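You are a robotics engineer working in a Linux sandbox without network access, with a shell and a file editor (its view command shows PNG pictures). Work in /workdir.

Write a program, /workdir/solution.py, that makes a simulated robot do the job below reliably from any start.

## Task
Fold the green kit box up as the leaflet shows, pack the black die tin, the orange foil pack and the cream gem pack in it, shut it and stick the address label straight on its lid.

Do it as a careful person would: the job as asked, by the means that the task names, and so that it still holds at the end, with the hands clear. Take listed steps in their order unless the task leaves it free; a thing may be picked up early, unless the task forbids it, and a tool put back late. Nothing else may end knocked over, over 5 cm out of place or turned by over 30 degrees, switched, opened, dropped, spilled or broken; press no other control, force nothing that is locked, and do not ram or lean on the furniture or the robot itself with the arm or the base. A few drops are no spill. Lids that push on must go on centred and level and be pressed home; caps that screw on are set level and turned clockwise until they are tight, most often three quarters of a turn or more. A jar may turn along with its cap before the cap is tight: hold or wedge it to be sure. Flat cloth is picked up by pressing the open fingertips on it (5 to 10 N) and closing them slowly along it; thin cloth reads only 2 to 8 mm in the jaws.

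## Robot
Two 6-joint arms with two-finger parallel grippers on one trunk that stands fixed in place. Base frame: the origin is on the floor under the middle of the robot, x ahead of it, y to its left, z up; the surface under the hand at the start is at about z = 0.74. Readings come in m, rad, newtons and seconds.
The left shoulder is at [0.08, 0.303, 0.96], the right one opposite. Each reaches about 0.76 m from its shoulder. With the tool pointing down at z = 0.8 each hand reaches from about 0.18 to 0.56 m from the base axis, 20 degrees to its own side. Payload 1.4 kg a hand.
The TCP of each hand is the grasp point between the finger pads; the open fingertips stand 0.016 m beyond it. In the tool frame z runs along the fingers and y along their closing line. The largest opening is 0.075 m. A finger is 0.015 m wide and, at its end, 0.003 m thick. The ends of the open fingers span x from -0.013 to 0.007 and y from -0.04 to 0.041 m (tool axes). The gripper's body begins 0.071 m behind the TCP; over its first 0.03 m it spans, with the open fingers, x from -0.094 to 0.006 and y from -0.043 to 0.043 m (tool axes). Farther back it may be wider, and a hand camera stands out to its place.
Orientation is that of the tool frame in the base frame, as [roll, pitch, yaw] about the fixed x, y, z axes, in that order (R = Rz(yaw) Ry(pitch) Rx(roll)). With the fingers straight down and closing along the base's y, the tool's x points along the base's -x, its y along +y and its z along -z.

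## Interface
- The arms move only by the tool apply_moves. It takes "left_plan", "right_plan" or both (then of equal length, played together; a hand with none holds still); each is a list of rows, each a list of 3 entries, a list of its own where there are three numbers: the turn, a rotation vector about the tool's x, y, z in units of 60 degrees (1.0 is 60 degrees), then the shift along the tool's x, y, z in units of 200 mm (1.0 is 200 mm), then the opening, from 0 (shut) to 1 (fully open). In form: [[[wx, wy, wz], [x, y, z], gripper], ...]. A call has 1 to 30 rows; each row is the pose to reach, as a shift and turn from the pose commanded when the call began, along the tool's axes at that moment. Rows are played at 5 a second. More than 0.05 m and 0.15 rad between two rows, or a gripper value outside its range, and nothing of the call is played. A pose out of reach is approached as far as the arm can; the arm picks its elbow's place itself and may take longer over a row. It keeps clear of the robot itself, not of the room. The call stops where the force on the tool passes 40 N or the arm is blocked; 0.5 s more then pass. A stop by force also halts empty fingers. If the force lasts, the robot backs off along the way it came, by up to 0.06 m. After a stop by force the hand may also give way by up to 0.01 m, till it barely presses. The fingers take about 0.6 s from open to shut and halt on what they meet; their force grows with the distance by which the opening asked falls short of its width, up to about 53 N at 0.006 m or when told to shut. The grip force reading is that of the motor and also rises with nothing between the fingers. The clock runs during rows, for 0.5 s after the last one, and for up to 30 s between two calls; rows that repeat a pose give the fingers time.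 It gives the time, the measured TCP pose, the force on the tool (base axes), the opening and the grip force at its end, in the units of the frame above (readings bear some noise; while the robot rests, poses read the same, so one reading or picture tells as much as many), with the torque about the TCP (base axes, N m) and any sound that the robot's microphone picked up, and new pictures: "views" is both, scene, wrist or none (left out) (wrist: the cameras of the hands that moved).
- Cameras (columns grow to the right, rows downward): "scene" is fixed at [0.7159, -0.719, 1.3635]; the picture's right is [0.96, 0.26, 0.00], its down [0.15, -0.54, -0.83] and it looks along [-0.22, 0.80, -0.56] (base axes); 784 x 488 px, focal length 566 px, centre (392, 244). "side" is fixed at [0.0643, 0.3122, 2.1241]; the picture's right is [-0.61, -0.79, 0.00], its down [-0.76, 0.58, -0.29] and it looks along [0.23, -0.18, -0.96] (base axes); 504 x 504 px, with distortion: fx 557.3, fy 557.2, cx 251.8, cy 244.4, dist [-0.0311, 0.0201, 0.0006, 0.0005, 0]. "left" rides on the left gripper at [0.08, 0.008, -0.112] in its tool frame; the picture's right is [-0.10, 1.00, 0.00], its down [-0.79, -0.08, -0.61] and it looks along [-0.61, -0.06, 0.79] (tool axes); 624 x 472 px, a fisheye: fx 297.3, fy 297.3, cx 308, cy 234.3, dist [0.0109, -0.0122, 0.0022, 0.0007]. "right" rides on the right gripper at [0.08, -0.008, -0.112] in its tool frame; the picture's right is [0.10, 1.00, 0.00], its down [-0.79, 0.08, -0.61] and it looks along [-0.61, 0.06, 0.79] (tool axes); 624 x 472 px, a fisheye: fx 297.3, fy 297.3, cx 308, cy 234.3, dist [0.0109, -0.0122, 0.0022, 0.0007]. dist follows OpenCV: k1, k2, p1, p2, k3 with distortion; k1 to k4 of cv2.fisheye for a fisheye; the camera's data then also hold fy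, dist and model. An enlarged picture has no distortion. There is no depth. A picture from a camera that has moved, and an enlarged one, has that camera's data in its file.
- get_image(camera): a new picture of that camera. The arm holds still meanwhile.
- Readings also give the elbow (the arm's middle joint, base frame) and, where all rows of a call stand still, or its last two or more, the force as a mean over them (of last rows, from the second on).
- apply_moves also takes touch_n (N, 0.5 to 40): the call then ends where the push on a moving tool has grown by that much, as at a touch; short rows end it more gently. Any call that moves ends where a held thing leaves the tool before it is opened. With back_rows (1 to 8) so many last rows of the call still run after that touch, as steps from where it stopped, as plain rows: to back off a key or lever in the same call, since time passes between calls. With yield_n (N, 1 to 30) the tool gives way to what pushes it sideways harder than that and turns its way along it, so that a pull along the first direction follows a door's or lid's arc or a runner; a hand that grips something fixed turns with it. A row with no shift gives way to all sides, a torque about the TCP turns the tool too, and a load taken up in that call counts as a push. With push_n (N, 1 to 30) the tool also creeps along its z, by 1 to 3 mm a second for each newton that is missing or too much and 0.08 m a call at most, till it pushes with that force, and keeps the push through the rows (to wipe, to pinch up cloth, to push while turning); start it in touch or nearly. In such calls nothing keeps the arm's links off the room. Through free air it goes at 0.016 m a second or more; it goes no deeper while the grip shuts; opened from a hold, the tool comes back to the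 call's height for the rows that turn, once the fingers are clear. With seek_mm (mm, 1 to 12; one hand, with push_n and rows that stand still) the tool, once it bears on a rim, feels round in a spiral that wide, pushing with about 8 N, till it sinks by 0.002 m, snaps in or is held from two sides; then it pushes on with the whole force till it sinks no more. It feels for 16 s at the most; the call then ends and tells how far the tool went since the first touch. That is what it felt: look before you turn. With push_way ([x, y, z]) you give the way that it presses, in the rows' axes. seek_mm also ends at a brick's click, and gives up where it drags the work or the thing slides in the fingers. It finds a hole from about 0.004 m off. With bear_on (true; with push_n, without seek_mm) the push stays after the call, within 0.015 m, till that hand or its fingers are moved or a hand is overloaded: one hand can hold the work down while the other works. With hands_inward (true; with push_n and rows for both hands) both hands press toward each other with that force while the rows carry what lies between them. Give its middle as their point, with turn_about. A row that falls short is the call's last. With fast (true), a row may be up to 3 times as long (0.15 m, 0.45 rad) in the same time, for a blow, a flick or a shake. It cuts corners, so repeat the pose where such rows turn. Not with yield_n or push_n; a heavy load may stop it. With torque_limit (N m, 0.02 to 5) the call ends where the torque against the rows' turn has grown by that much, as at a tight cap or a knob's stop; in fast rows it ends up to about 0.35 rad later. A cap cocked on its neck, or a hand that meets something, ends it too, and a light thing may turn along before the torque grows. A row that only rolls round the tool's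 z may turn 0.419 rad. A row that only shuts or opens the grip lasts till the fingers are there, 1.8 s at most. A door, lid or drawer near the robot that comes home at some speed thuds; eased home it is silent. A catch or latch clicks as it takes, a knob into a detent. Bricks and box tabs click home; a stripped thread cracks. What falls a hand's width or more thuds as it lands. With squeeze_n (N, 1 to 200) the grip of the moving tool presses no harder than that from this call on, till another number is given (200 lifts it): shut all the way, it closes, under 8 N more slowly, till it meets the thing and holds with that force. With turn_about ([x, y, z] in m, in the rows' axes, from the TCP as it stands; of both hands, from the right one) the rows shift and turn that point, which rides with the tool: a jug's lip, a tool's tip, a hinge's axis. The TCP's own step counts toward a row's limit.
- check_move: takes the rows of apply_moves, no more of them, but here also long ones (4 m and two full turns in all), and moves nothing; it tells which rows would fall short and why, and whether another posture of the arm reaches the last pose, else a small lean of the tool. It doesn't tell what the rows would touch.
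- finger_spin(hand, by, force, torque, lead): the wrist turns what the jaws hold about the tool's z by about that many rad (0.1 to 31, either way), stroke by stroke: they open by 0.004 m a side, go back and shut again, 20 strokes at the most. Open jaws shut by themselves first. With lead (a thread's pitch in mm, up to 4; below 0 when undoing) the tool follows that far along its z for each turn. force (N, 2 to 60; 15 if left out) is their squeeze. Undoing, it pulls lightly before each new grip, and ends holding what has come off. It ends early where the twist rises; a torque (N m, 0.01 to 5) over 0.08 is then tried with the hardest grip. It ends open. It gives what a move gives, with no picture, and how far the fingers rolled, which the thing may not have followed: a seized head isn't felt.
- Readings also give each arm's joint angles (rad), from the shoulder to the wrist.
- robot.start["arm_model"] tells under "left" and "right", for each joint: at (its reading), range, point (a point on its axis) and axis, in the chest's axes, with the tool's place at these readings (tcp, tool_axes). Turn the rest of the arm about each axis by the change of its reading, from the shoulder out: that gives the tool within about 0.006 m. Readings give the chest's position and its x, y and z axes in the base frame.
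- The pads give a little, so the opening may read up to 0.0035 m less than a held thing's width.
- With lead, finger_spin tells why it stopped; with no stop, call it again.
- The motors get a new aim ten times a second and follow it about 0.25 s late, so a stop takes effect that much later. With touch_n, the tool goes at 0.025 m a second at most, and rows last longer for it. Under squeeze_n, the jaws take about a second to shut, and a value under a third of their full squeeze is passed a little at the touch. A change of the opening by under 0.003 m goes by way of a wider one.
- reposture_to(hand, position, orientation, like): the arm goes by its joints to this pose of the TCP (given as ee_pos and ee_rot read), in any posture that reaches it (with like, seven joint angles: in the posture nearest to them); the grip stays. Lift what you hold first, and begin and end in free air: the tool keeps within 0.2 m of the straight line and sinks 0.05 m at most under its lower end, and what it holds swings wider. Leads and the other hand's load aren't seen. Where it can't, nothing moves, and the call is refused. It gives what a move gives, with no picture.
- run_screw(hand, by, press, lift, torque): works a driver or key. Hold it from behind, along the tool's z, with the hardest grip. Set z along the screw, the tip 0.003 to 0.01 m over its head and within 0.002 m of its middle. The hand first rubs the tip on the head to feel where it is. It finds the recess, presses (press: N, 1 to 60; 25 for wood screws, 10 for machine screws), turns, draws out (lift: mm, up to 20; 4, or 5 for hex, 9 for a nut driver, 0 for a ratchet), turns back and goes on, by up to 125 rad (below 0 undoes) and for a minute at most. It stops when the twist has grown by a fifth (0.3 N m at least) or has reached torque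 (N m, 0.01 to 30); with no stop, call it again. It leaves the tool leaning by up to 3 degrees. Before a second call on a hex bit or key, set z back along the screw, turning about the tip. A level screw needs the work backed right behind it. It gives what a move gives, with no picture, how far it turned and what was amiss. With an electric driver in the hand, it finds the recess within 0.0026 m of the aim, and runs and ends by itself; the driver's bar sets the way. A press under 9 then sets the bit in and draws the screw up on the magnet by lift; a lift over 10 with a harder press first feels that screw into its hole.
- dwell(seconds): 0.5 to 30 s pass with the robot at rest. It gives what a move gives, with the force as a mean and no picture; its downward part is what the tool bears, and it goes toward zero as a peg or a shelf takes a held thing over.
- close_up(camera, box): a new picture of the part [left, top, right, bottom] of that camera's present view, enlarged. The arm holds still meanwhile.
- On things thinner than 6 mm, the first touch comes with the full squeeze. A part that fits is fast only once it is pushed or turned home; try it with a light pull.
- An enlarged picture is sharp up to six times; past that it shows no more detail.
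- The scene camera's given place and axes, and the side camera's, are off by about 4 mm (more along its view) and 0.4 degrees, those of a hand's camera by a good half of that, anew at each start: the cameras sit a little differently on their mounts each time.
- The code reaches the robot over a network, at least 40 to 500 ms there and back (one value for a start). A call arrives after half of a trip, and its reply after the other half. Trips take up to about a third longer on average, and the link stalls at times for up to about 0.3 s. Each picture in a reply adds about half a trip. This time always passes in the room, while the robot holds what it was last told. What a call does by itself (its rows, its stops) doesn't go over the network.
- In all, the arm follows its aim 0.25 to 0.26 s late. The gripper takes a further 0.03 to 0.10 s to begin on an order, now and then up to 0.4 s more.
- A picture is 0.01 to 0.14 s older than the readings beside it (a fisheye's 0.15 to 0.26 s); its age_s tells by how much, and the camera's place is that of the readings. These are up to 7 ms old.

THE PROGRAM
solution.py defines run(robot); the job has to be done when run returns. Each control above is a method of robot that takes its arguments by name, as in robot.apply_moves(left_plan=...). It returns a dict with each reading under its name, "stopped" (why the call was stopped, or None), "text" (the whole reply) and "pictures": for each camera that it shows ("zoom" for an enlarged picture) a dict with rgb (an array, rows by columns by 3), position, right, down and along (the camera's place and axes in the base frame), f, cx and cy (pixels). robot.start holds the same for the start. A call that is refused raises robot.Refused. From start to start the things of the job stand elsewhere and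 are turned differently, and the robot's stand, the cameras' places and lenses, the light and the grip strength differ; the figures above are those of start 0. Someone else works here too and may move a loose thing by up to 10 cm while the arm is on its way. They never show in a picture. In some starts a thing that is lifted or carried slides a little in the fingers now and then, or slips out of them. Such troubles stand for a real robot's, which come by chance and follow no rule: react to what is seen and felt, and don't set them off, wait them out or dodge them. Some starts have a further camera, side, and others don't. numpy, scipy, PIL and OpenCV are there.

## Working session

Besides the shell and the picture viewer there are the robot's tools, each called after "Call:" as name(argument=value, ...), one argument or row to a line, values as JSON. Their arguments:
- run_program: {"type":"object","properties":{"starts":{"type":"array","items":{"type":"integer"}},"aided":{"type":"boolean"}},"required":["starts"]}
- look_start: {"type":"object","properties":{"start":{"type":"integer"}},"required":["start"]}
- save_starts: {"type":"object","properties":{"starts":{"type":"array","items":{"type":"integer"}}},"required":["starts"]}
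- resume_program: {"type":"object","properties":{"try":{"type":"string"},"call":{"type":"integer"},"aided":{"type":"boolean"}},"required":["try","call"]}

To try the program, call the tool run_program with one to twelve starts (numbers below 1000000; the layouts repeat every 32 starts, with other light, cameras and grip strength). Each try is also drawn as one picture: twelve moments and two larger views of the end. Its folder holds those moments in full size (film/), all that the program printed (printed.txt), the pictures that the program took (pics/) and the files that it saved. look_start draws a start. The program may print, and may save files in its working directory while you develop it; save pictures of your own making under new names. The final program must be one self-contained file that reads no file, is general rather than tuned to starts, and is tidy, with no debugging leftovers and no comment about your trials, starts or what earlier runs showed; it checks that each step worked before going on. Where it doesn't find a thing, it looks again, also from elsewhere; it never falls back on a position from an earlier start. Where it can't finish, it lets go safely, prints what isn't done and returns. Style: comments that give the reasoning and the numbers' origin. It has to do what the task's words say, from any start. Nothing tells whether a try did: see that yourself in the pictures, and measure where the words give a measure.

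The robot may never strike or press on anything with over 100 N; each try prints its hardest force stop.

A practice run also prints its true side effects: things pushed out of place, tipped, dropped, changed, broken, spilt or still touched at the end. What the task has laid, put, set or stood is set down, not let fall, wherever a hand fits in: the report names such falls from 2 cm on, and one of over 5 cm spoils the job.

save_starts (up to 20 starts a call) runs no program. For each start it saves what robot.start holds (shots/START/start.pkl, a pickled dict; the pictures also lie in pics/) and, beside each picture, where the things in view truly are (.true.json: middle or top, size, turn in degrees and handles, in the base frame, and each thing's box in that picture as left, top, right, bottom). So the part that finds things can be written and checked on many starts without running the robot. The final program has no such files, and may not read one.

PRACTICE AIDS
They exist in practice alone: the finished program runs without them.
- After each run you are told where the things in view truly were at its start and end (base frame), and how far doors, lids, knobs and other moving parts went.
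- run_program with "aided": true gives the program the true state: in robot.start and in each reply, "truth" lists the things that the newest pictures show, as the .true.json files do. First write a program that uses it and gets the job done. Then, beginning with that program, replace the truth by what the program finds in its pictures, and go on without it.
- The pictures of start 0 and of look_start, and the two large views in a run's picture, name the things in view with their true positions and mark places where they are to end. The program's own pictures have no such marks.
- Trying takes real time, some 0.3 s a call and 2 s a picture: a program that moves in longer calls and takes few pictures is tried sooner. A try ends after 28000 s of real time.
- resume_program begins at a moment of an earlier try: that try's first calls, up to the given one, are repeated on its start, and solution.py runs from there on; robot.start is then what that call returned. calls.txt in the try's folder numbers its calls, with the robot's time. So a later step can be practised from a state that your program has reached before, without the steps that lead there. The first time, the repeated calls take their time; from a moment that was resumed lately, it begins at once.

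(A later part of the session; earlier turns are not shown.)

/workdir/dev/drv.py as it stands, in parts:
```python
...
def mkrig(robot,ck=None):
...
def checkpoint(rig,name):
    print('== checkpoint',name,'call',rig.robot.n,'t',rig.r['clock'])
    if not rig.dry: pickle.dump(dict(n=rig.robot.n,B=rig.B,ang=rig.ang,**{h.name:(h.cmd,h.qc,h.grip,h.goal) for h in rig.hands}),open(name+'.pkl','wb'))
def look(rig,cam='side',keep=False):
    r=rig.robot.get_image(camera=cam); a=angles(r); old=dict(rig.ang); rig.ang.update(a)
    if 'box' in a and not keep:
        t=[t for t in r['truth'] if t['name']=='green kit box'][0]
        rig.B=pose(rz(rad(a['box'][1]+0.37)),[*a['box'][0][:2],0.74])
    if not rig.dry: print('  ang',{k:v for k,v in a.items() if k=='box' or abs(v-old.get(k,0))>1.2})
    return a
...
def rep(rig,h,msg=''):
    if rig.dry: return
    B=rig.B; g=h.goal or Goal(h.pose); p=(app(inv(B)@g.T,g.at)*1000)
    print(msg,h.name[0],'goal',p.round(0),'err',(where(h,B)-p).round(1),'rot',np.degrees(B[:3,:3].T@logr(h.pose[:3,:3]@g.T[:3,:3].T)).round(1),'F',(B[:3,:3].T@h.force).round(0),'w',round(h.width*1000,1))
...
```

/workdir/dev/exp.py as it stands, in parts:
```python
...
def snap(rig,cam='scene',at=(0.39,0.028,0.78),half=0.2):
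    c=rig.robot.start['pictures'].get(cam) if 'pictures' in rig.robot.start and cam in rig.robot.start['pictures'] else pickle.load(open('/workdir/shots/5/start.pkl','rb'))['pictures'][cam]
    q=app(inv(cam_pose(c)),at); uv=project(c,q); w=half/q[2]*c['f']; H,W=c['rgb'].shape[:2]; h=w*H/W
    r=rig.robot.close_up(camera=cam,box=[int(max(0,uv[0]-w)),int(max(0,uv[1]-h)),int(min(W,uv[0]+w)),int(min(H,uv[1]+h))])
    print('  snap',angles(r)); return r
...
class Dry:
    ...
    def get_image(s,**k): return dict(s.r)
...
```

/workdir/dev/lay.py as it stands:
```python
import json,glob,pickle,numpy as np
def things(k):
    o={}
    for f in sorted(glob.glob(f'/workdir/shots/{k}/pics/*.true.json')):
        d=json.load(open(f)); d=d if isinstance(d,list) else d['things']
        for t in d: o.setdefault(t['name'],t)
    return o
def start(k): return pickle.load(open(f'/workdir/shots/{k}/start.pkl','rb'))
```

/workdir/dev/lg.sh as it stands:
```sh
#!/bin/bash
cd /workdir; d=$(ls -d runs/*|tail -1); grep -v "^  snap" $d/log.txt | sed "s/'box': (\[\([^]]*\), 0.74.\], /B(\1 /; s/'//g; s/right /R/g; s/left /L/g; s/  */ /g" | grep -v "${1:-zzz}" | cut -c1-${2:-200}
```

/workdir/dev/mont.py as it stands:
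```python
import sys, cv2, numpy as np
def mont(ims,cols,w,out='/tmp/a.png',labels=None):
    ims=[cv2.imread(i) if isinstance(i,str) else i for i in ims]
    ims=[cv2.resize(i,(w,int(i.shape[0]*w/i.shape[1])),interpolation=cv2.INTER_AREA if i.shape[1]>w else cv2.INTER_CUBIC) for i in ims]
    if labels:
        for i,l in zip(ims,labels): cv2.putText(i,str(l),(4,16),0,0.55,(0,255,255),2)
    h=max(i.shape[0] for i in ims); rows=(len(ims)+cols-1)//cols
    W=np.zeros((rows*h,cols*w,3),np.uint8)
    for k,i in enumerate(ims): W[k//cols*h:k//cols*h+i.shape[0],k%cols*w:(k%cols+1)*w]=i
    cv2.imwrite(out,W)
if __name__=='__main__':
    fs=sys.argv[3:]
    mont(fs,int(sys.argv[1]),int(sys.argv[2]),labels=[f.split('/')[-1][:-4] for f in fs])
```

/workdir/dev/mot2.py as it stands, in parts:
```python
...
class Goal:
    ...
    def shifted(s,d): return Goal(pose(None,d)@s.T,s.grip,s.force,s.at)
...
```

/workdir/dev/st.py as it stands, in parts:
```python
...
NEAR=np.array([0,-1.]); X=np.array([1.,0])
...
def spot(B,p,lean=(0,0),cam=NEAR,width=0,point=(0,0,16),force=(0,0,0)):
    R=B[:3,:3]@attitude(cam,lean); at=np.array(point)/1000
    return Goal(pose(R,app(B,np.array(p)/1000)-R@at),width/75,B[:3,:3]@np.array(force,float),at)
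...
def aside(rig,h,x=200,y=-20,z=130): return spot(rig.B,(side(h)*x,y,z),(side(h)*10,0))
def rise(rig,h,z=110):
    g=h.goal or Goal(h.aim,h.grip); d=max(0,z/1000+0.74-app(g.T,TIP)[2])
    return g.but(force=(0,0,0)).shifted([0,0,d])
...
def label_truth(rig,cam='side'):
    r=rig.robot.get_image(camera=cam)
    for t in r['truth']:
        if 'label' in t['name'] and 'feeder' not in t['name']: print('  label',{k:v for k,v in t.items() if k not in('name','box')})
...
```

Call:
resume_program(
  try="053_start5",
  call=278,
  aided=true,
)

```text
start 5: the program ran to its end; ended at 590 s after 17 calls; force stops 0; side effects: kit label is still touched; picture: runs/054_start5/film.png
truly, at the start (base frame, m): green kit box middle [0.387, 0.028, 0.741], turned -84.0 degrees; black die tin middle [0.506, 0.355, 0.757], turned -84.0 degrees; green kit box inside top [0.391, 0.028, 0.743], turned -84.0 degrees; orange foil pack middle [0.411, 0.351, 0.758], turned -87.0 degrees; cream gem pack middle [0.321, 0.347, 0.757], turned -91.0 degrees; address label middle [0.447, -0.397, 0.815], turned -86.0 degrees; label feeder middle [0.485, -0.394, 0.777], turned -86.0 degrees; green kit box left inner wall middle [0.365, 0.235, 0.741], turned to 0.0 degrees (shut 90.0, open 0.0); green kit box left wall top middle [0.369, 0.198, 0.741], turned to 0.0 degrees (shut 90.0, open 0.0); green kit box left outer wall middle [0.373, 0.16, 0.741], turned to 0.0 degrees (shut 90.0, open 0.0); green kit box left front ear middle [0.28, 0.14, 0.741], turned to -0.0 degrees (shut 90.0, open 0.0); kit goods board middle [0.411, 0.351, 0.744], turned -87.0 degrees; green kit box left back ear middle [0.469, 0.16, 0.741], turned to 0.0 degrees (shut 90.0, open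 0.0); green kit box right inner wall middle [0.409, -0.179, 0.741], turned to 0.0 degrees (shut 90.0, open 0.0); green kit box front wall middle [0.292, 0.018, 0.741], turned to 0.0 degrees (shut 90.0, open 0.0); green kit box right wall top middle [0.405, -0.142, 0.741], turned to 0.0 degrees (shut 90.0, open 0.0)
truly, at the end (base frame, m): green kit box middle [0.391, -0.007, 0.741], turned -91.0 degrees; black die tin middle [0.373, -0.027, 0.751], turned -90.0 degrees; green kit box inside top [0.395, -0.007, 0.743], turned -91.0 degrees; orange foil pack middle [0.434, -0.024, 0.752], turned -91.0 degrees; cream gem pack middle [0.382, 0.049, 0.751], turned 178.0 degrees; address label middle [0.463, -0.395, 0.872], turned -86.0 degrees; label feeder middle [0.485, -0.394, 0.777], turned -86.0 degrees; green kit box left wall top middle [0.393, 0.088, 0.811], turned to 89.7 degrees (shut 90.0, open 0.0); green kit box left outer wall middle [0.393, 0.091, 0.776], turned to 89.6 degrees (shut 90.0, open 0.0); green kit box left lid wing middle [0.401, 0.08, 0.783], turned to 89.1 degrees (shut 90.0, open 0.0); green kit box left inner wall middle [0.393, 0.084, 0.777], turned to 89.7 degrees (shut 90.0, open 0.0); kit goods board middle [0.411, 0.351, 0.744], turned -87.0 degrees; green kit box lid middle [0.399, -0.007, 0.809], turned to 97.0 degrees (shut 90.0, open 0.0); green kit box tuck flap middle [0.336, -0.006, 0.776], turned to 82.0 degrees (shut 90.0, open 0.0); green kit box front wall middle [0.329, -0.006, 0.776], turned to 89.1 degrees (shut 90.0, open 0.0); green kit box back wall middle [0.456, -0.008, 0.776], turned to 84.4 degrees (shut 90.0, open 0.0)
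truly, parts that move: green kit box left inner wall turns from 90 (shut) to 0 (open) degrees: 0 at the start, 0 to 89.7 on the way, 89.7 at the end; green kit box left wall top turns from 90 (shut) to 0 (open) degrees: 0 at the start, 0 to 90 on the way, 89.7 at the end; green kit box left outer wall turns from 90 (shut) to 0 (open) degrees: 0 at the start, 0 to 90.4 on the way, 89.6 at the end; green kit box left front ear turns from 90 (shut) to 0 (open) degrees: -0 at the start, -0 to -0 on the way, -0 at the end; green kit box left back ear turns from 90 (shut) to 0 (open) degrees: 0 at the start, 0 to 90 on the way, 89.5 at the end; green kit box right inner wall turns from 90 (shut) to 0 (open) degrees: 0 at the start, 0 to 89.6 on the way, 89.6 at the end; green kit box front wall turns from 90 (shut) to 0 (open) degrees: 0 at the start, 0 to 91.1 on the way, 89.1 at the end; green kit box right wall top turns from 90 (shut) to 0 (open) degrees: 0 at the start, 0 to 90.3 on the way, 89.8 at the end
```

```bash
cd /workdir; dev/lg.sh; d=$(ls -d runs/*|tail -1); ls $d/pics | tail -30 | tr '\n' ' '; python dev/mont.py 4 480 $(ls $d/pics/*zoom.png | tail -4) $(ls $d/pics/*right.png | tail -4)
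```

```text
in r goal [392. 27. 73.] err [-0.3 -2.1 -0. ] rot [-0.1 0.5 0.2] F [-0. -2. 1.] w 33.6
 label {centre: [0.447, -0.397, 0.815], size: [0.06, 0.09, 0.0], yaw: -86.0, tilt: 0, foot_top_z: [0.814, 0.816]}
shut r goal [392. 31. 83.] err [-0.7 2.8 7.6] rot [1.7 0.7 1. ] F [ 4. -14. 18.] w 0.2
 label {centre: [0.454, -0.396, 0.826], size: [0.06, 0.09, 0.0], yaw: -86.0, tilt: 0, foot_top_z: [0.815, 0.837]}
half r goal [391. 43. 105.] err [-1.7 0.3 -0.8] rot [ 0. -0.2 0.4] F [ 0. 0. -3.] w 0.2
 label {centre: [0.462, -0.394, 0.832], size: [0.06, 0.09, 0.0], yaw: -86.0, tilt: 20, foot_top_z: [0.815, 0.849]}
off r goal [390. 56. 165.] err [-0.3 0. -1.3] rot [-0.1 0.1 0.1] F [ 0. 1. -3.] w 0.2
 label {centre: [0.463, -0.395, 0.872], size: [0.06, 0.09, 0.0], yaw: -86.0, tilt: 55, foot_top_z: [0.835, 0.908]}
== checkpoint picked call 295 t 587.5
333_side.json 333_side.png 336_right.json 336_right.png 337_zoom.json 337_zoom.png 338_side.json 338_side.png 340_right.json 340_right.png 341_zoom.json 341_zoom.png 342_side.json 342_side.png 344_right.json 344_right.png 345_zoom.json 345_zoom.png 346_side.json 346_side.png 348_right.json 348_right.png 349_zoom.json 349_zoom.png 350_side.json 350_side.png 
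```

View /tmp/a.png

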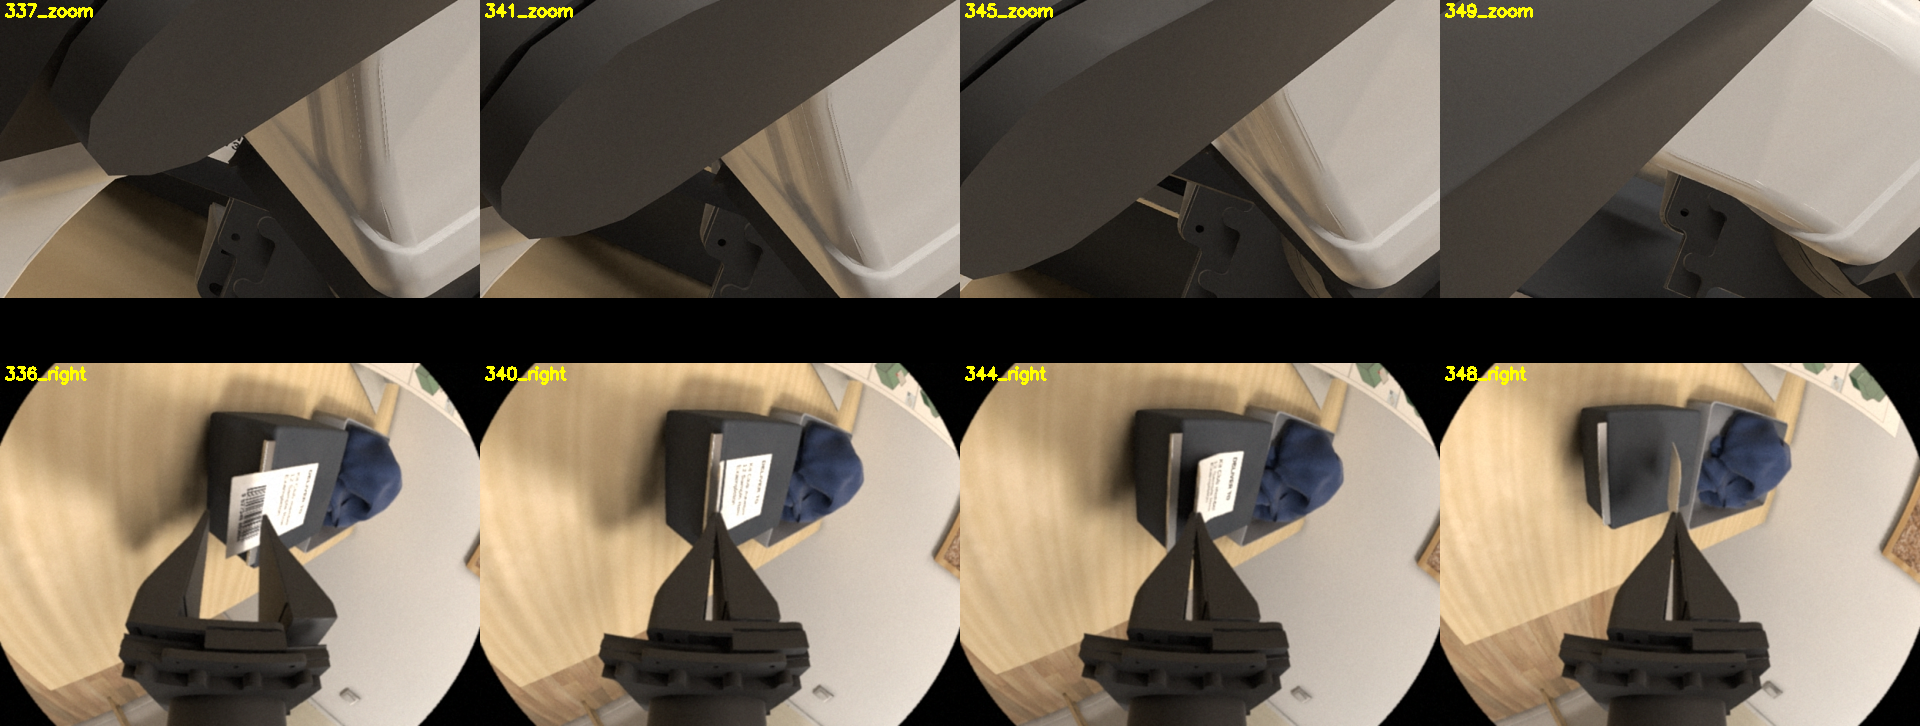

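```bash
cd /workdir; cat >> dev/st.py <<'E'
def label_lay(rig,lean=60,free=83):
    h=rig.R; o=rig.L; B=rig.B; phi=90-lean; Z=70.5; y=8
    at=lambda x,z,w=0: spot(B,(x,y,Z+z),(lean,0),NEAR,w)
    def see(n):
        rep(rig,h,n)
        if not rig.dry: rig.robot.get_image(camera='right'); rig.robot.get_image(camera='left'); snap(rig,'scene',app(B,[0,0.008,0.08]),0.09); label_truth(rig)
    a=phi+7; x0,z0=-45+free*cd(a),free*sd(a)
    rig.go({h:[rise(rig,h,190),at(x0+60,120),at(x0,z0+15)],o:[spot(B,(-120,0,190),(-25,0),-X)]}); see('over')
    rig.go({h:[at(x0,z0-1)]},step=0.005); see('touch')
    rig.go({h:[at(15+(free-60)*cd(phi),(free-60)*sd(phi)+1)]},step=0.006); see('laid')
    rig.busy=('lid',)
    P=lambda x,z,f=0: spot(B,(x,y,Z+z),(-30,0),-X,0,force=(0,0,-f))
    rig.go({o:[P(-10,30),P(-10,6)]}); rig.go({o:[P(-10,0,3),P(-10,0,8)]},step=0.005); rep(rig,o,'press')
    g=h.goal; rig.go({h:[g.but(grip=12/75)]},hold=2); see('open')
    rig.go({h:[g.but(grip=12/75).shifted(B[:3,:3]@[0.03,0,0.004])]},step=0.006); see('out')
    rig.go({h:[h.goal.shifted([0,0,0.05]),aside(rig,h,z=160)]})
    rig.go({o:[P(-10,15),P(35,30),P(35,6)]}); rig.go({o:[P(35,0,3),P(35,0,8)]},step=0.005)
    rig.go({o:[P(35,15),spot(B,(-120,0,190),(-25,0),-X)]}); see('done'); look(rig)
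E
cat > solution.py <<'E'
import sys
sys.path.insert(0,'/workdir/dev')
from st import *
def run(robot):
    rig=mkrig(robot,'/workdir/runs/054_start5/picked.pkl')
    label_lay(rig); checkpoint(rig,'done')
if __name__=='__main__': run(Dry())
E
python solution.py
```

```text
    gap -12 [0, 0]
    gap -6 [0, 0]
    gap 0 [0, 0]
    gap 2 [0, 0]
    gap 1 [4, 1]
== checkpoint done call 307 t 0.0
```

Call:
resume_program(
  try="054_start5",
  call=295,
  aided=true,
)

```text
start 5: the program ran to its end; ended at 633 s after 36 calls; force stops 0; side effects: none; picture: runs/055_start5/film.png
truly, at the start (base frame, m): green kit box middle [0.387, 0.028, 0.741], turned -84.0 degrees; black die tin middle [0.506, 0.355, 0.757], turned -84.0 degrees; green kit box inside top [0.391, 0.028, 0.743], turned -84.0 degrees; orange foil pack middle [0.411, 0.351, 0.758], turned -87.0 degrees; cream gem pack middle [0.321, 0.347, 0.757], turned -91.0 degrees; address label middle [0.447, -0.397, 0.815], turned -86.0 degrees; label feeder middle [0.485, -0.394, 0.777], turned -86.0 degrees; green kit box left inner wall middle [0.365, 0.235, 0.741], turned to 0.0 degrees (shut 90.0, open 0.0); green kit box left wall top middle [0.369, 0.198, 0.741], turned to 0.0 degrees (shut 90.0, open 0.0); green kit box left outer wall middle [0.373, 0.16, 0.741], turned to 0.0 degrees (shut 90.0, open 0.0); green kit box left front ear middle [0.28, 0.14, 0.741], turned to -0.0 degrees (shut 90.0, open 0.0); kit goods board middle [0.411, 0.351, 0.744], turned -87.0 degrees; green kit box left back ear middle [0.469, 0.16, 0.741], turned to 0.0 degrees (shut 90.0, open 0.0); green kit box right inner wall middle [0.409, -0.179, 0.741], turned to 0.0 degrees (shut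 90.0, open 0.0); green kit box front wall middle [0.292, 0.018, 0.741], turned to 0.0 degrees (shut 90.0, open 0.0); green kit box right wall top middle [0.405, -0.142, 0.741], turned to 0.0 degrees (shut 90.0, open 0.0)
truly, at the end (base frame, m): address label middle [0.398, -0.007, 0.81], turned -1.0 degrees; green kit box left wall top middle [0.393, 0.086, 0.811], turned to 89.7 degrees (shut 90.0, open 0.0); green kit box right wall top middle [0.39, -0.104, 0.811], turned to 89.7 degrees (shut 90.0, open 0.0); green kit box left lid wing middle [0.402, 0.078, 0.782], turned to 89.2 degrees (shut 90.0, open 0.0); green kit box left outer wall middle [0.393, 0.089, 0.776], turned to 89.6 degrees (shut 90.0, open 0.0); green kit box left inner wall middle [0.393, 0.082, 0.777], turned to 89.7 degrees (shut 90.0, open 0.0); green kit box left back ear middle [0.43, 0.085, 0.777], turned to 89.5 degrees (shut 90.0, open 0.0); green kit box right outer wall middle [0.39, -0.108, 0.776], turned to 89.6 degrees (shut 90.0, open 0.0); green kit box right inner wall middle [0.39, -0.101, 0.777], turned to 89.7 degrees (shut 90.0, open 0.0); green kit box right lid wing middle [0.399, -0.094, 0.782], turned to 94.5 degrees (shut 90.0, open 0.0); green kit box lid middle [0.4, -0.009, 0.808], turned to 97.8 degrees (shut 90.0, open 0.0); green kit box tuck flap middle [0.336, -0.008, 0.775], turned to 81.1 degrees (shut 90.0, open 0.0); green kit box back wall middle [0.456, -0.01, 0.776], turned to 84.4 degrees (shut 90.0, open 0.0); green kit box front wall middle [0.329, -0.008, 0.776], turned to 89.1 degrees (shut 90.0, open 0.0); label feeder middle [0.485, -0.394, 0.777], turned -86.0 degrees; kit goods board middle [0.411, 0.351, 0.744], turned -87.0 degrees
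truly, parts that move: green kit box left inner wall turns from 90 (shut) to 0 (open) degrees: 0 at the start, 0 to 89.7 on the way, 89.7 at the end; green kit box left wall top turns from 90 (shut) to 0 (open) degrees: 0 at the start, 0 to 89.7 on the way, 89.7 at the end; green kit box left outer wall turns from 90 (shut) to 0 (open) degrees: 0 at the start, 0 to 89.6 on the way, 89.6 at the end; green kit box left front ear turns from 90 (shut) to 0 (open) degrees: -0 at the start, -0 to 89.5 on the way, 89.5 at the end; green kit box left back ear turns from 90 (shut) to 0 (open) degrees: 0 at the start, 0 to 89.5 on the way, 89.5 at the end; green kit box right inner wall turns from 90 (shut) to 0 (open) degrees: 0 at the start, 0 to 89.7 on the way, 89.7 at the end; green kit box front wall turns from 90 (shut) to 0 (open) degrees: 0 at the start, 0 to 89.1 on the way, 89.1 at the end; green kit box right wall top turns from 90 (shut) to 0 (open) degrees: 0 at the start, 0 to 89.8 on the way, 89.7 at the end
```

```bash
cd /workdir; dev/lg.sh; d=$(ls -d runs/*|tail -1); python dev/mont.py 6 320 $(ls $d/pics/*zoom.png | tail -6) $(ls $d/pics/*right.png | tail -6) $(ls $d/pics/*left.png | tail -6)
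```

```text
over r goal [ 21. 8. 135.] err [-1.2 0.3 0.2] rot [-0.2 0.3 0.3] F [0. 0. 2.] w 0.2
 label {centre: [0.398, 0.003, 0.853], size: [0.06, 0.09, 0.0], yaw: -1.0, tilt: 37, foot_top_z: [0.827, 0.879]}
touch r goal [ 21. 8. 119.] err [ 0.3 -1.1 1.1] rot [-0.4 0.2 0.2] F [-0. 1. 2.] w 0.2
 label {centre: [0.397, 0.002, 0.837], size: [0.06, 0.09, 0.0], yaw: -1.0, tilt: 37, foot_top_z: [0.811, 0.863]}
laid r goal [35. 8. 83.] err [ 0.2 -0.3 -0. ] rot [-0.5 -0.2 -0.2] F [-0. -1. 1.] w 0.2
 label {centre: [0.398, -0.005, 0.819], size: [0.06, 0.09, 0.0], yaw: -1.0, tilt: 1, foot_top_z: [0.81, 0.827]}
 gap -12 [0, 0]
 gap -6 [0, 0]
press l goal [-10. 8. 70.] err [-1.5 -1. 1.9] rot [-0.2 0.3 0.2] F [-1. 0. 14.] w 0.0
 gap 0 [0, 0]
open r goal [35. 8. 83.] err [ 0.8 -0.9 -0.7] rot [ 0.2 -0.2 0.1] F [-1. 2. -0.] w 12.2
 label {centre: [0.398, -0.007, 0.815], size: [0.06, 0.09, 0.0], yaw: -1.0, tilt: 2, foot_top_z: [0.809, 0.82]}
 gap 2 [0, 0]
out r goal [65. 8. 87.] err [ 0.5 0.1 -3.1] rot [-0.2 -0.4 -0.5] F [-1. 0. -2.] w 12.2
 label {centre: [0.398, -0.007, 0.81], size: [0.06, 0.09, 0.0], yaw: -1.0, tilt: 2, foot_top_z: [0.809, 0.812]}
 gap 1 [4, 1]
done r goal [200. -20. 160.] err [-1. 0.5 0.5] rot [-0. 0.4 -0.2] F [-1. 2. -1.] w 0.0
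 label {centre: [0.398, -0.007, 0.81], size: [0.06, 0.09, 0.0], yaw: -1.0, tilt: 2, foot_top_z: [0.808, 0.811]}
 ang {}
== checkpoint done call 331 t 629.5
```

View /tmp/a.png

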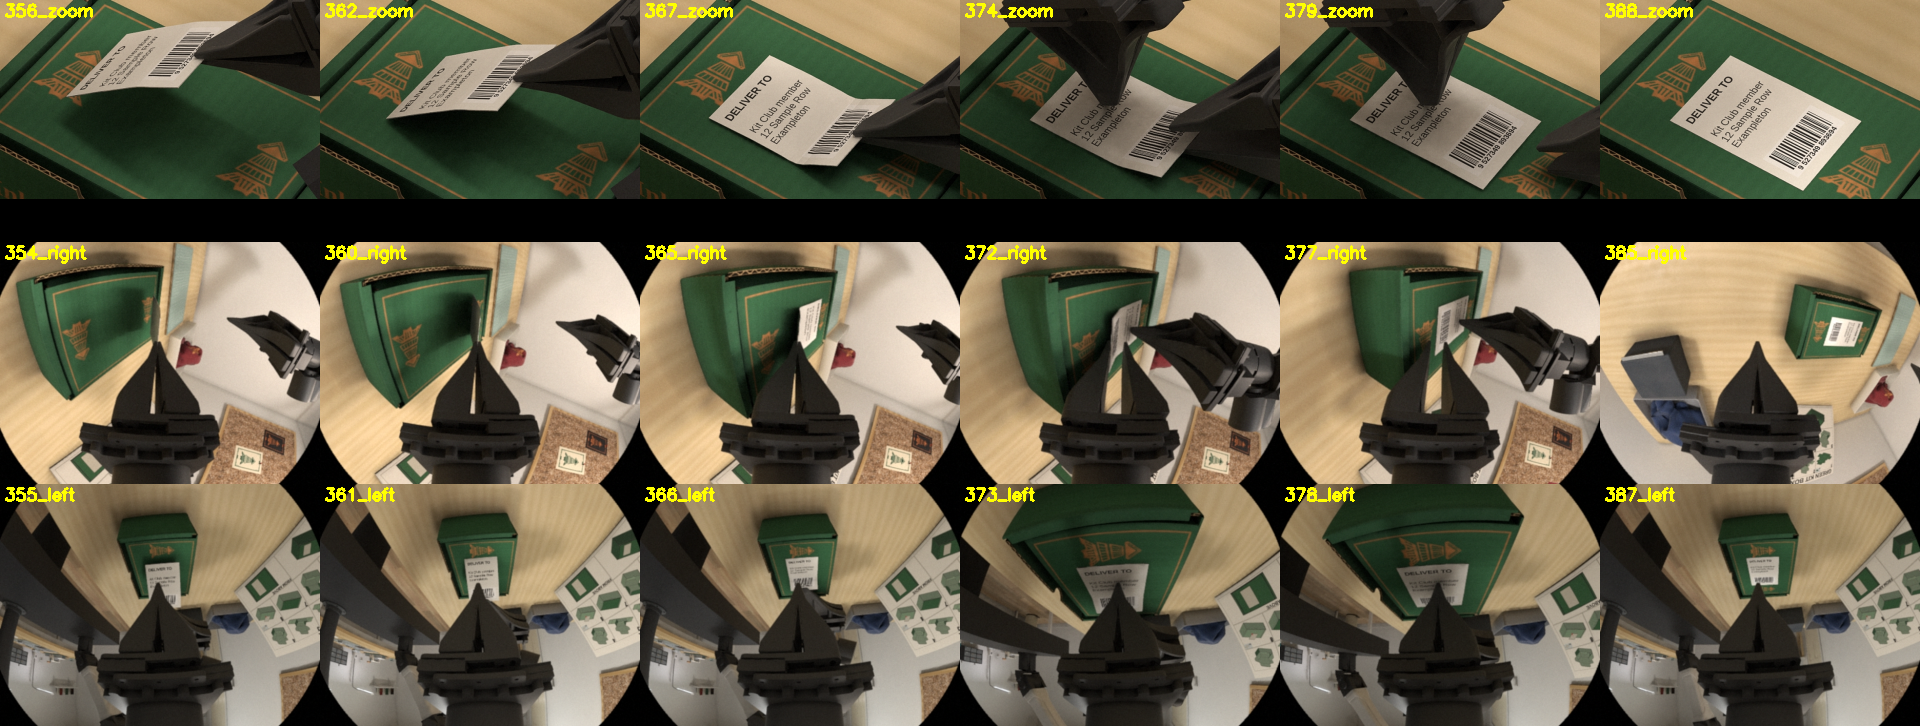

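```bash
cd /workdir
cat dev/fit0.py dev/fit1.py; cat dev/colfit.py dev/rect0.py | head -60
```

```text
import sys; sys.path.insert(0,'/workdir/dev')
from base import *
from scipy.optimize import least_squares
from scipy.ndimage import map_coordinates
import glob
HALF=np.array([(10.5,-130.7),(95.8,-130.7),(95.8,-128.5),(127.5,-126),(152.5,-111.5),(152.5,-69),(149,-65),(96,-65),
 (98.4,-61.5),(105,-63),(168.3,-63),(168.3,-58.5),(241.7,-55.5),(241.7,-43),(241.7,-21),(241.7,21),(241.7,43),(241.7,55.5),(168.3,58.5),(168.3,63),(152,63),(149,65),(152.5,69),(152.5,111.5),(127.5,126),(95.8,128.5),
 (88,130.5),(100,133),(112,140),(124,150.5),(136,164),(147.5,180),(147.5,220),(88,241),(88,249),(83,249),(83,292),(80,302),(73,309),(63,312),(0,312)],float)
SEG=[(0,1),(2,3),(3,4),(4,5),(10,11),(11,12),(12,13),(14,15),(16,17),(17,18),(18,19),(19,20),(22,23),(23,24),(27,28),(28,29),(29,30),(30,31),(31,32),(32,33),(35,36),(36,37),(37,38),(38,39),(39,40)]
SEG+=[(9,10)]
def samples(H,step=3.0):
    out=[]
    for a,b in SEG:
        L=np.linalg.norm(HALF[b]-HALF[a]); n=max(1,int(L/step))
        for t in (np.arange(n)+.5)/n:
            if (a,b)==(9,10) and t<0.8: continue
            for sx in (1,-1): out.append((a,b,t,sx))
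    return np.array(out)
S=samples(HALF)
def pts(H):
    a=H[S[:,0].astype(int)]; b=H[S[:,1].astype(int)]; t=S[:,2:3]
    p=a+(b-a)*t; d=(b-a)/np.linalg.norm(b-a,axis=1)[:,None]; n=np.c_[d[:,1],-d[:,0]]
    p=p*np.c_[S[:,3],np.ones(len(S))]; n=n*np.c_[S[:,3],np.ones(len(S))]
    return p/1000,n
def model(H,T):  # T camera in box frame (z=0 table)
    p,n=pts(H); face=((T[:2,3]-p)*n).sum(1)>0
    P=np.c_[p,np.where(face,0,0.003)]
    return P,np.c_[n,0*n[:,0]]
def measure(c,T,H,rng):
    P,N=model(H,T); Ti=inv(T); q=app(Ti,P); uv=project(c,q)
    t=project(c,app(Ti,P+0.001*np.c_[-N[:,1],N[:,0],N[:,2]]))-uv; t/=np.linalg.norm(t,axis=1)[:,None]
    n=np.c_[t[:,1],-t[:,0]]; n*=np.sign((n*(project(c,app(Ti,P+0.001*N))-uv)).sum(1))[:,None]
    s=np.arange(-rng-4,rng+4.01,0.5); xy=uv[:,None]+s[None,:,None]*n[:,None]
    im=c['lin']; h,w=im.shape[:2]
    pr=np.stack([map_coordinates(im[...,k],[xy[...,1],xy[...,0]],order=1,mode='nearest') for k in range(3)],-1)
    g=pr[:,2:,0]-pr[:,:-2,0]; g=g[:,7:-7]; ins=pr[:,:-16]; outs=pr[:,16:]
    ok=(ins[...,1]>1.2*ins[...,0])&(outs[...,0]>outs[...,1]*0.98)&(outs[...,0]>1.8*ins[...,0])
    sc=np.where(ok,g,0); k=sc.argmax(1); i=np.arange(len(k)); good=(sc[i,k]>3)&(k>0)&(k<g.shape[1]-1)&(q[:,2]>0)&(uv[:,0]>5)&(uv[:,0]<w-5)&(uv[:,1]>5)&(uv[:,1]<h-5)
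    k=np.clip(k,1,g.shape[1]-2); a,b,d=g[i,k-1],g[i,k],g[i,k+1]; off=np.clip(0.5*(a-d)/np.minimum(a-2*b+d,-1e-6),-1,1)
    m=uv+n*(s[8:-8][k]+0.5*off)[:,None]
    return good,m,n
def dT(x): return pose(rv(x[:3]),x[3:6])
def fit(c,T,H,rngs=(25,15,8,4,2)):
    for rng in rngs:
        good,m,n=measure(c,T,H,rng); P,N=model(H,T); P=P[good]; m=m[good]; n=n[good]
        f=lambda x: np.r_[((project(c,app(inv(T@dT(x)),P))-m)*n).sum(1),x[:3]*10,x[3:]*30]
        r=least_squares(f,np.zeros(6),loss='soft_l1' if rng>8 else 'cauchy',f_scale=max(0.4,rng/10)); T=T@dT(r.x)
    return T,good.sum(),np.median(np.abs(r.fun))
if __name__=='__main__':
    s,log=pickle.load(open('runs/005_start5/log.pkl','rb'))
    B=pose(rz(np.radians(-84)),[0.387,0.028,0.740])
    H=HALF.copy(); V=[]
    for h,Tc,r,p in log:
        c=p['pictures'][h]; c['lin']=c['rgb'].astype(np.float32)
        T0=inv(B)@cam_pose(c); T,n,e=fit(c,T0,H)
        V.append([h,r,c,T0,T,n,e])
    for it in range(3):
        U=[v for v in V if v[5]>120 and v[6]<0.6]
        M=[measure(v[2],v[4],H,2) for v in U]
        def f(x):
            Hh=H+x[:H.size].reshape(-1,2); out=[(Hh-HALF).ravel()*0.3,[(Hh[10,0]+Hh[11,0]+Hh[18,0]+Hh[19,0]-4*167.4)*20]]
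            for j,(v,(g,m,n)) in enumerate(zip(U,M)):
                T=v[4]@dT(x[H.size+6*j:H.size+6*j+6]*0.001); P,N=model(Hh,v[4])
                out.append(((project(v[2],app(inv(T),P[g]))-m[g])*n[g]).sum(1))
            return np.concatenate(out)
        r=least_squares(f,np.zeros(H.size+6*len(U)),loss='cauchy',f_scale=0.4,max_nfev=8)
        H=H+r.x[:H.size].reshape(-1,2); print('med',np.median(np.abs(r.fun)),len(U))
        for v in V: v[4],v[5],v[6]=fit(v[2],v[4],H,(4,2))
    print(H.round(1).tolist())
    for h,r,c,T0,T,n,e in V:
        Tt=read_pose(r,h); X=inv(Tt)@cam_pose(c); tr=B@T@inv(X); D=inv(Tt)@tr
        print(h,n,round(e,2),'tcp err world mm',((tr-Tt)[:3,3]*1000).round(1),'tool rot deg',np.degrees(logr(D[:3,:3])).round(1),'q',joints(r,h).round(2))
    pickle.dump((B,H,V),open('/tmp/fit0.pkl','wb'))
import sys; sys.path.insert(0,'/workdir/dev')
from base import *
from scipy.optimize import least_squares
def dT(x): return pose(rv(x[:3]),x[3:6])
B,H,V=pickle.load(open('/tmp/fit0.pkl','rb'))
s,log=pickle.load(open('runs/005_start5/log.pkl','rb'))
K={h:Kin(s['arm_model'][h],np.array(s['chest position'])) for h in ('left','right')}
def grav(k,q):
    T,J,P=k.fk(q,True); A=J[3:].T
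    pts=[(P[1]+P[2])/2,P[2],(P[2]+P[3])/2,P[3],P[4],P[5],app(T,[-0.03,0,-0.09])]; m=[0.6,0.6,0.5,0.45,0.4,0.4,0.6]; first=[1,1,2,2,3,4,5]
    tau=np.zeros(6)
    for p,mm,f in zip(pts,m,first):
        for j in range(f+1): tau[j]+=A[j]@np.cross(p-P[j],[0,0,-9.81*mm])
    return tau
for mode in ('off','off+g','off+g+sign','off+base','all'):
    def f(x,show=False):
        out=[]; Bb=B@pose(rz(x[0]),[x[1],x[2],0])
        for h,r,c,T0,T,n,e in V:
            y=x[3:].reshape(2,-1)[0 if h=='left' else 1]; q=joints(r,h); Tt=read_pose(r,h); X=inv(Tt)@cam_pose(c)
            tau=grav(K[h],q); dq=y[:6]+(y[12:18]*tau if 'g' in mode or mode=='all' else 0)+(y[18:24]*np.tanh(tau/0.1) if 'sign' in mode or mode=='all' else 0)
            P=K[h].fk(q+dq)@inv(K[h].fk(q))@Tt
            if 'base' in mode or mode=='all': P=pose(None,K[h].pt[0])@dT(y[24:30])@pose(None,-K[h].pt[0])@P
            D=inv(P)@Bb@T@inv(dT(y[6:12]))@inv(X)
            out.append(np.r_[P[:3,:3]@D[:3,3]*1000,np.degrees(logr(D[:3,:3]))*5])
        if show: return np.array(out)
        pr=np.tile(np.r_[[0.03]*6,[0.003]*3,[0.002]*3,[0.005]*6,[0.005]*6,[0.005]*3,[0.003]*3],2)
        return np.r_[np.ravel(out),x[3:]/pr*0.5,x[0]/0.005*0.5,x[1:3]/0.0004*0.5]
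    r=least_squares(f,np.zeros(63)); o=f(r.x,True)
    print(mode,'rms mm',o[:,:3].std(0),'deg',o[:,3:].std(0)/5,r.x[:3])
    for y in r.x[3:].reshape(2,-1): print('  off',np.degrees(y[:6]).round(2),'cam',np.degrees(y[6:9]).round(2),(y[9:12]*1000).round(1),'g',np.degrees(y[12:18]).round(2),'s',np.degrees(y[18:24]).round(2),'base',np.degrees(y[24:27]).round(2),(y[27:]*1000).round(1))
    if mode=='off+g+sign': print(o.round(1))
print([grav(K[v[0]],joints(v[1],v[0])).round(1) for v in V[:13]])
import sys,re; sys.path.insert(0,'/workdir/dev')
from mot import *
from scipy.optimize import least_squares
s=pickle.load(open('shots/5/start.pkl','rb')); K={h:Kin(s['arm_model'][h],np.array(s['chest position'])) for h in ('left','right')}
D=pickle.load(open('runs/018_start5/col.pkl','rb')); A=[]
for qr,T,q,t in D:
    if 'row 1' in t or 'body' in t: continue
    m=re.search(r'short by ([\d.]+)',t); q,e=K['left'].ik(T,q)
    F,J,P=K['left'].fk(q,True); G,J,Q=K['right'].fk(qr,True); A.append((P,F,Q,G,float(m[1]) if m else 0))
PA,FA,PB,FB,pen=[np.array([a[i] for a in A]) for i in range(5)]
# symmetric in y
TOOL=np.array([[0,38,5,15],[-10,38,-25,20],[-10,35,-55,25],[-50,38,-50,22],[-80,30,-75,28],[-15,30,-85,28],[-44,10,-120,42],[-44,5,-160,45],[30,0,-125,20],[60,0,-125,20],[92,5,-126,28]],float)
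ARM=np.array([50,45,45,45,48,45.])
def balls(P,F,x):
    t=TOOL+x[:TOOL.size].reshape(-1,4); r=ARM+x[TOOL.size:]; t=np.vstack([t,t*[1,-1,1,1]])
    c=np.einsum('nij,kj->nki',F[:,:3,:3],t[:,:3]/1000)+F[:,None,:3,3]
    w=[P[:,2]+(P[:,3]-P[:,2])*u for u in (.25,.5,.7,.85,1)]+[(P[:,3]+F[:,:3,:3]@np.array([-.044,0,-.166])+F[:,:3,3])/2]
    return np.concatenate([c,np.stack(w,1)],1),np.r_[t[:,3],r]/1000
def dist(x):
    a,r=balls(PA,FA,x); b,_=balls(PB,FB,x)
    d=np.sqrt(np.maximum((a*a).sum(-1)[:,:,None]+(b*b).sum(-1)[:,None]-2*a@b.transpose(0,2,1),0))-r[:,None]-r
    return d.reshape(len(d),-1)
def res(d,p):
    d=d.min(1)*1000; p=p*1000
    return np.where(p>0,(np.maximum(0,d+0.6*p)+0.7*np.maximum(0,-d-p))*np.minimum(1,20/np.maximum(p,1)),np.maximum(0,-d-4))
f=lambda x: np.r_[res(dist(x),pen),x*0.1]
x=least_squares(f,np.zeros(TOOL.size+6),loss='soft_l1',f_scale=3,max_nfev=50).x
print((TOOL+x[:TOOL.size].reshape(-1,4)).round(),(ARM+x[TOOL.size:]).round())
d=dist(x); m=d.min(1)*1000; print('col: worst',np.sort(m[pen>0])[-20:].round(),'free: worst',np.sort(m[pen==0])[:20].round())
n=28;k=d.argmin(1)[pen>0]; print(np.bincount(np.r_[k//n,k%n],minlength=n))
k=(pen>0)&(pen<0.016); print(k.sum(),np.percentile(m[k]+pen[k]*1000,[5,25,50,75,95]))
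import json, numpy as np, cv2
def load(p):
    d=json.load(open(p+'.json')); d={k:(np.array(v) if isinstance(v,list) else v) for k,v in d.items()}
    d['rgb']=cv2.imread(p+'.png'); return d
def proj(c,P):
    q=(P-c['position'])@np.array([c['right'],c['down'],c['along']]).T
    return q[...,:2]/q[...,2:]*c['f']+[c['cx'],c['cy']]
a=np.radians(60); R=np.array([[np.cos(a),-np.sin(a),0],[np.sin(a),np.cos(a),0],[0,0,1]])
xs=np.arange(-270,270,1/3); ys=np.arange(335,-150,-1/3)
X,Y=np.meshgrid(xs,ys); P=np.stack([X/1000,Y/1000,0*X],-1)@R.T+[0.503,0.025,0.743]
for n in ['002','005']:
    c=load(f'runs/002_start0/pics/{n}_zoom'); uv=proj(c,P).astype(np.float32)
    im=cv2.remap(c['rgb'],uv[...,0],uv[...,1],cv2.INTER_CUBIC)
    im=np.clip(im*1.5,0,255).astype(np.uint8)
    cv2.imwrite(f'/tmp/rect{n}.png',im)
```

```bash
cd /workdir; python dev/mont.py 4 490 $(for k in 0 1 2 3 4 6 7 8 9 10 11 12 13 14 15 16 17 18 19; do echo shots/$k/pics/000_scene.png; done); python - <<'E'
import sys; sys.path.insert(0,'/workdir/dev')
from lay import *
for k in range(20):
    s=start(k); t=things(k); p=s['pictures']; b=t['green kit box']
    print(k,list(p), np.round(p['scene']['position'],2), p['scene']['rgb'].shape[:2], round(p['scene']['f']), p['scene'].get('model'), p['left']['rgb'].shape[:2],round(p['left']['f']), p['left'].get('model'), b['centre'],b['yaw'],b['size'], np.round(s['left_ee_pos'],2), np.round(s['right_ee_pos'],2))
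E
```

```text
0 ['scene', 'right', 'left', 'side'] [ 0.72 -0.72  1.36] (488, 784) 566 None (472, 624) 297 fisheye [0.503, 0.025, 0.741] 60.0 [0.196, 0.123, 0.003] [0.34 0.34 0.96] [ 0.3  -0.39  0.95]
1 ['scene', 'right', 'left', 'side'] [ 0.49 -0.78  1.38] (488, 784) 576 None (472, 624) 297 fisheye [0.524, 0.028, 0.741] 134.0 [0.196, 0.123, 0.003] [0.19 0.52 0.96] [ 0.3  -0.38  0.95]
2 ['scene', 'right', 'left', 'side'] [ 0.82 -0.77  1.55] (488, 784) 512 None (472, 624) 297 fisheye [0.405, -0.104, 0.741] -62.0 [0.196, 0.123, 0.003] [0.29 0.16 0.99] [ 0.31 -0.13  0.96]
3 ['scene', 'right', 'left', 'side'] [ 0.26 -0.66  1.55] (488, 784) 657 None (472, 624) 297 fisheye [0.371, -0.043, 0.741] -143.0 [0.196, 0.123, 0.003] [0.32 0.23 0.96] [ 0.27 -0.05  1.  ]
4 ['scene', 'right', 'left', 'side'] [-0.15 -0.67  1.97] (488, 784) 670 None (472, 624) 297 fisheye [0.495, -0.141, 0.741] 95.0 [0.196, 0.123, 0.003] [0.34 0.2  0.96] [ 0.3  -0.15  1.  ]
5 ['scene', 'right', 'left', 'side'] [-0.21 -0.39  1.59] (488, 784) 670 None (472, 624) 297 fisheye [0.387, 0.028, 0.741] -84.0 [0.196, 0.123, 0.003] [0.31 0.24 1.01] [ 0.29 -0.41  0.96]
6 ['scene', 'right', 'left', 'side'] [ 0.76 -0.6   1.65] (488, 784) 600 None (472, 624) 297 fisheye [0.487, -0.039, 0.741] 73.0 [0.196, 0.123, 0.003] [0.28 0.18 1.  ] [ 0.29 -0.42  1.01]
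7 ['scene', 'right', 'left', 'side'] [ 0.36 -1.03  1.68] (488, 784) 670 None (472, 624) 297 fisheye [0.427, 0.077, 0.741] -115.0 [0.196, 0.123, 0.003] [0.18 0.53 0.96] [0.27 0.01 0.96]
8 ['scene', 'right', 'left', 'side'] [ 0.1  -0.7   1.56] (488, 784) 542 None (472, 624) 297 fisheye [0.382, -0.088, 0.741] -123.0 [0.196, 0.123, 0.003] [0.33 0.22 0.96] [ 0.31 -0.12  0.96]
9 ['scene', 'right', 'left', 'side'] [ 0.52 -0.68  1.57] (488, 784) 508 None (472, 624) 297 fisheye [0.337, 0.019, 0.741] -55.0 [0.196, 0.123, 0.003] [0.29 0.31 0.96] [ 0.27 -0.01  0.96]
10 ['scene', 'right', 'left', 'side'] [ 0.73 -0.63  2.03] (488, 784) 670 None (472, 624) 297 fisheye [0.326, 0.125, 0.741] -107.0 [0.196, 0.123, 0.003] [0.16 0.54 0.96] [0.27 0.01 0.96]
11 ['scene', 'right', 'left', 'side'] [ 0.23 -0.79  1.45] (488, 784) 670 None (472, 624) 297 fisheye [0.393, -0.132, 0.741] 40.0 [0.196, 0.123, 0.003] [0.28 0.18 1.02] [ 0.26 -0.08  1.01]
12 ['scene', 'right', 'left', 'side'] [ 0.23 -0.59  1.59] (488, 784) 475 None (472, 624) 297 fisheye [0.442, 0.122, 0.741] -112.0 [0.196, 0.123, 0.003] [0.18 0.53 0.98] [ 0.31 -0.37  0.95]
13 ['scene', 'right', 'left', 'side'] [ 0.66 -0.64  1.53] (488, 784) 513 None (472, 624) 297 fisheye [0.301, 0.021, 0.741] -123.0 [0.196, 0.123, 0.003] [0.29 0.35 1.01] [ 0.31 -0.36  0.98]
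14 ['scene', 'right', 'left', 'side'] [ 0.26 -0.69  1.45] (488, 784) 545 None (472, 624) 297 fisheye [0.446, 0.078, 0.741] -173.0 [0.196, 0.123, 0.003] [0.19 0.53 0.98] [ 0.27 -0.03  0.96]
15 ['scene', 'right', 'left', 'side'] [ 0.12 -0.83  1.88] (488, 784) 662 None (472, 624) 297 fisheye [0.469, -0.025, 0.741] -128.0 [0.196, 0.123, 0.003] [0.23 0.5  0.98] [ 0.29 -0.42  0.96]
16 ['scene', 'right', 'left', 'side'] [-0.3  -1.02  1.99] (488, 784) 670 None (472, 624) 297 fisheye [0.45, 0.116, 0.741] 163.0 [0.196, 0.123, 0.003] [0.28 0.37 0.96] [0.27 0.01 0.96]
17 ['scene', 'right', 'left', 'side'] [ 0.19 -0.92  1.76] (488, 784) 666 None (472, 624) 297 fisheye [0.374, 0.056, 0.741] -97.0 [0.196, 0.123, 0.003] [0.18 0.53 0.96] [0.27 0.   0.98]
18 ['scene', 'right', 'left', 'side'] [-0.24 -0.78  2.29] (488, 784) 670 None (472, 624) 297 fisheye [0.41, 0.061, 0.741] -141.0 [0.196, 0.123, 0.003] [0.31 0.32 0.96] [ 0.31 -0.38  0.95]
19 ['scene', 'right', 'left', 'side'] [ 0.87 -0.7   1.48] (488, 784) 498 None (472, 624) 297 fisheye [0.403, -0.083, 0.741] -126.0 [0.196, 0.123, 0.003] [0.24 0.48 1.  ] [ 0.32 -0.09  0.96]
```

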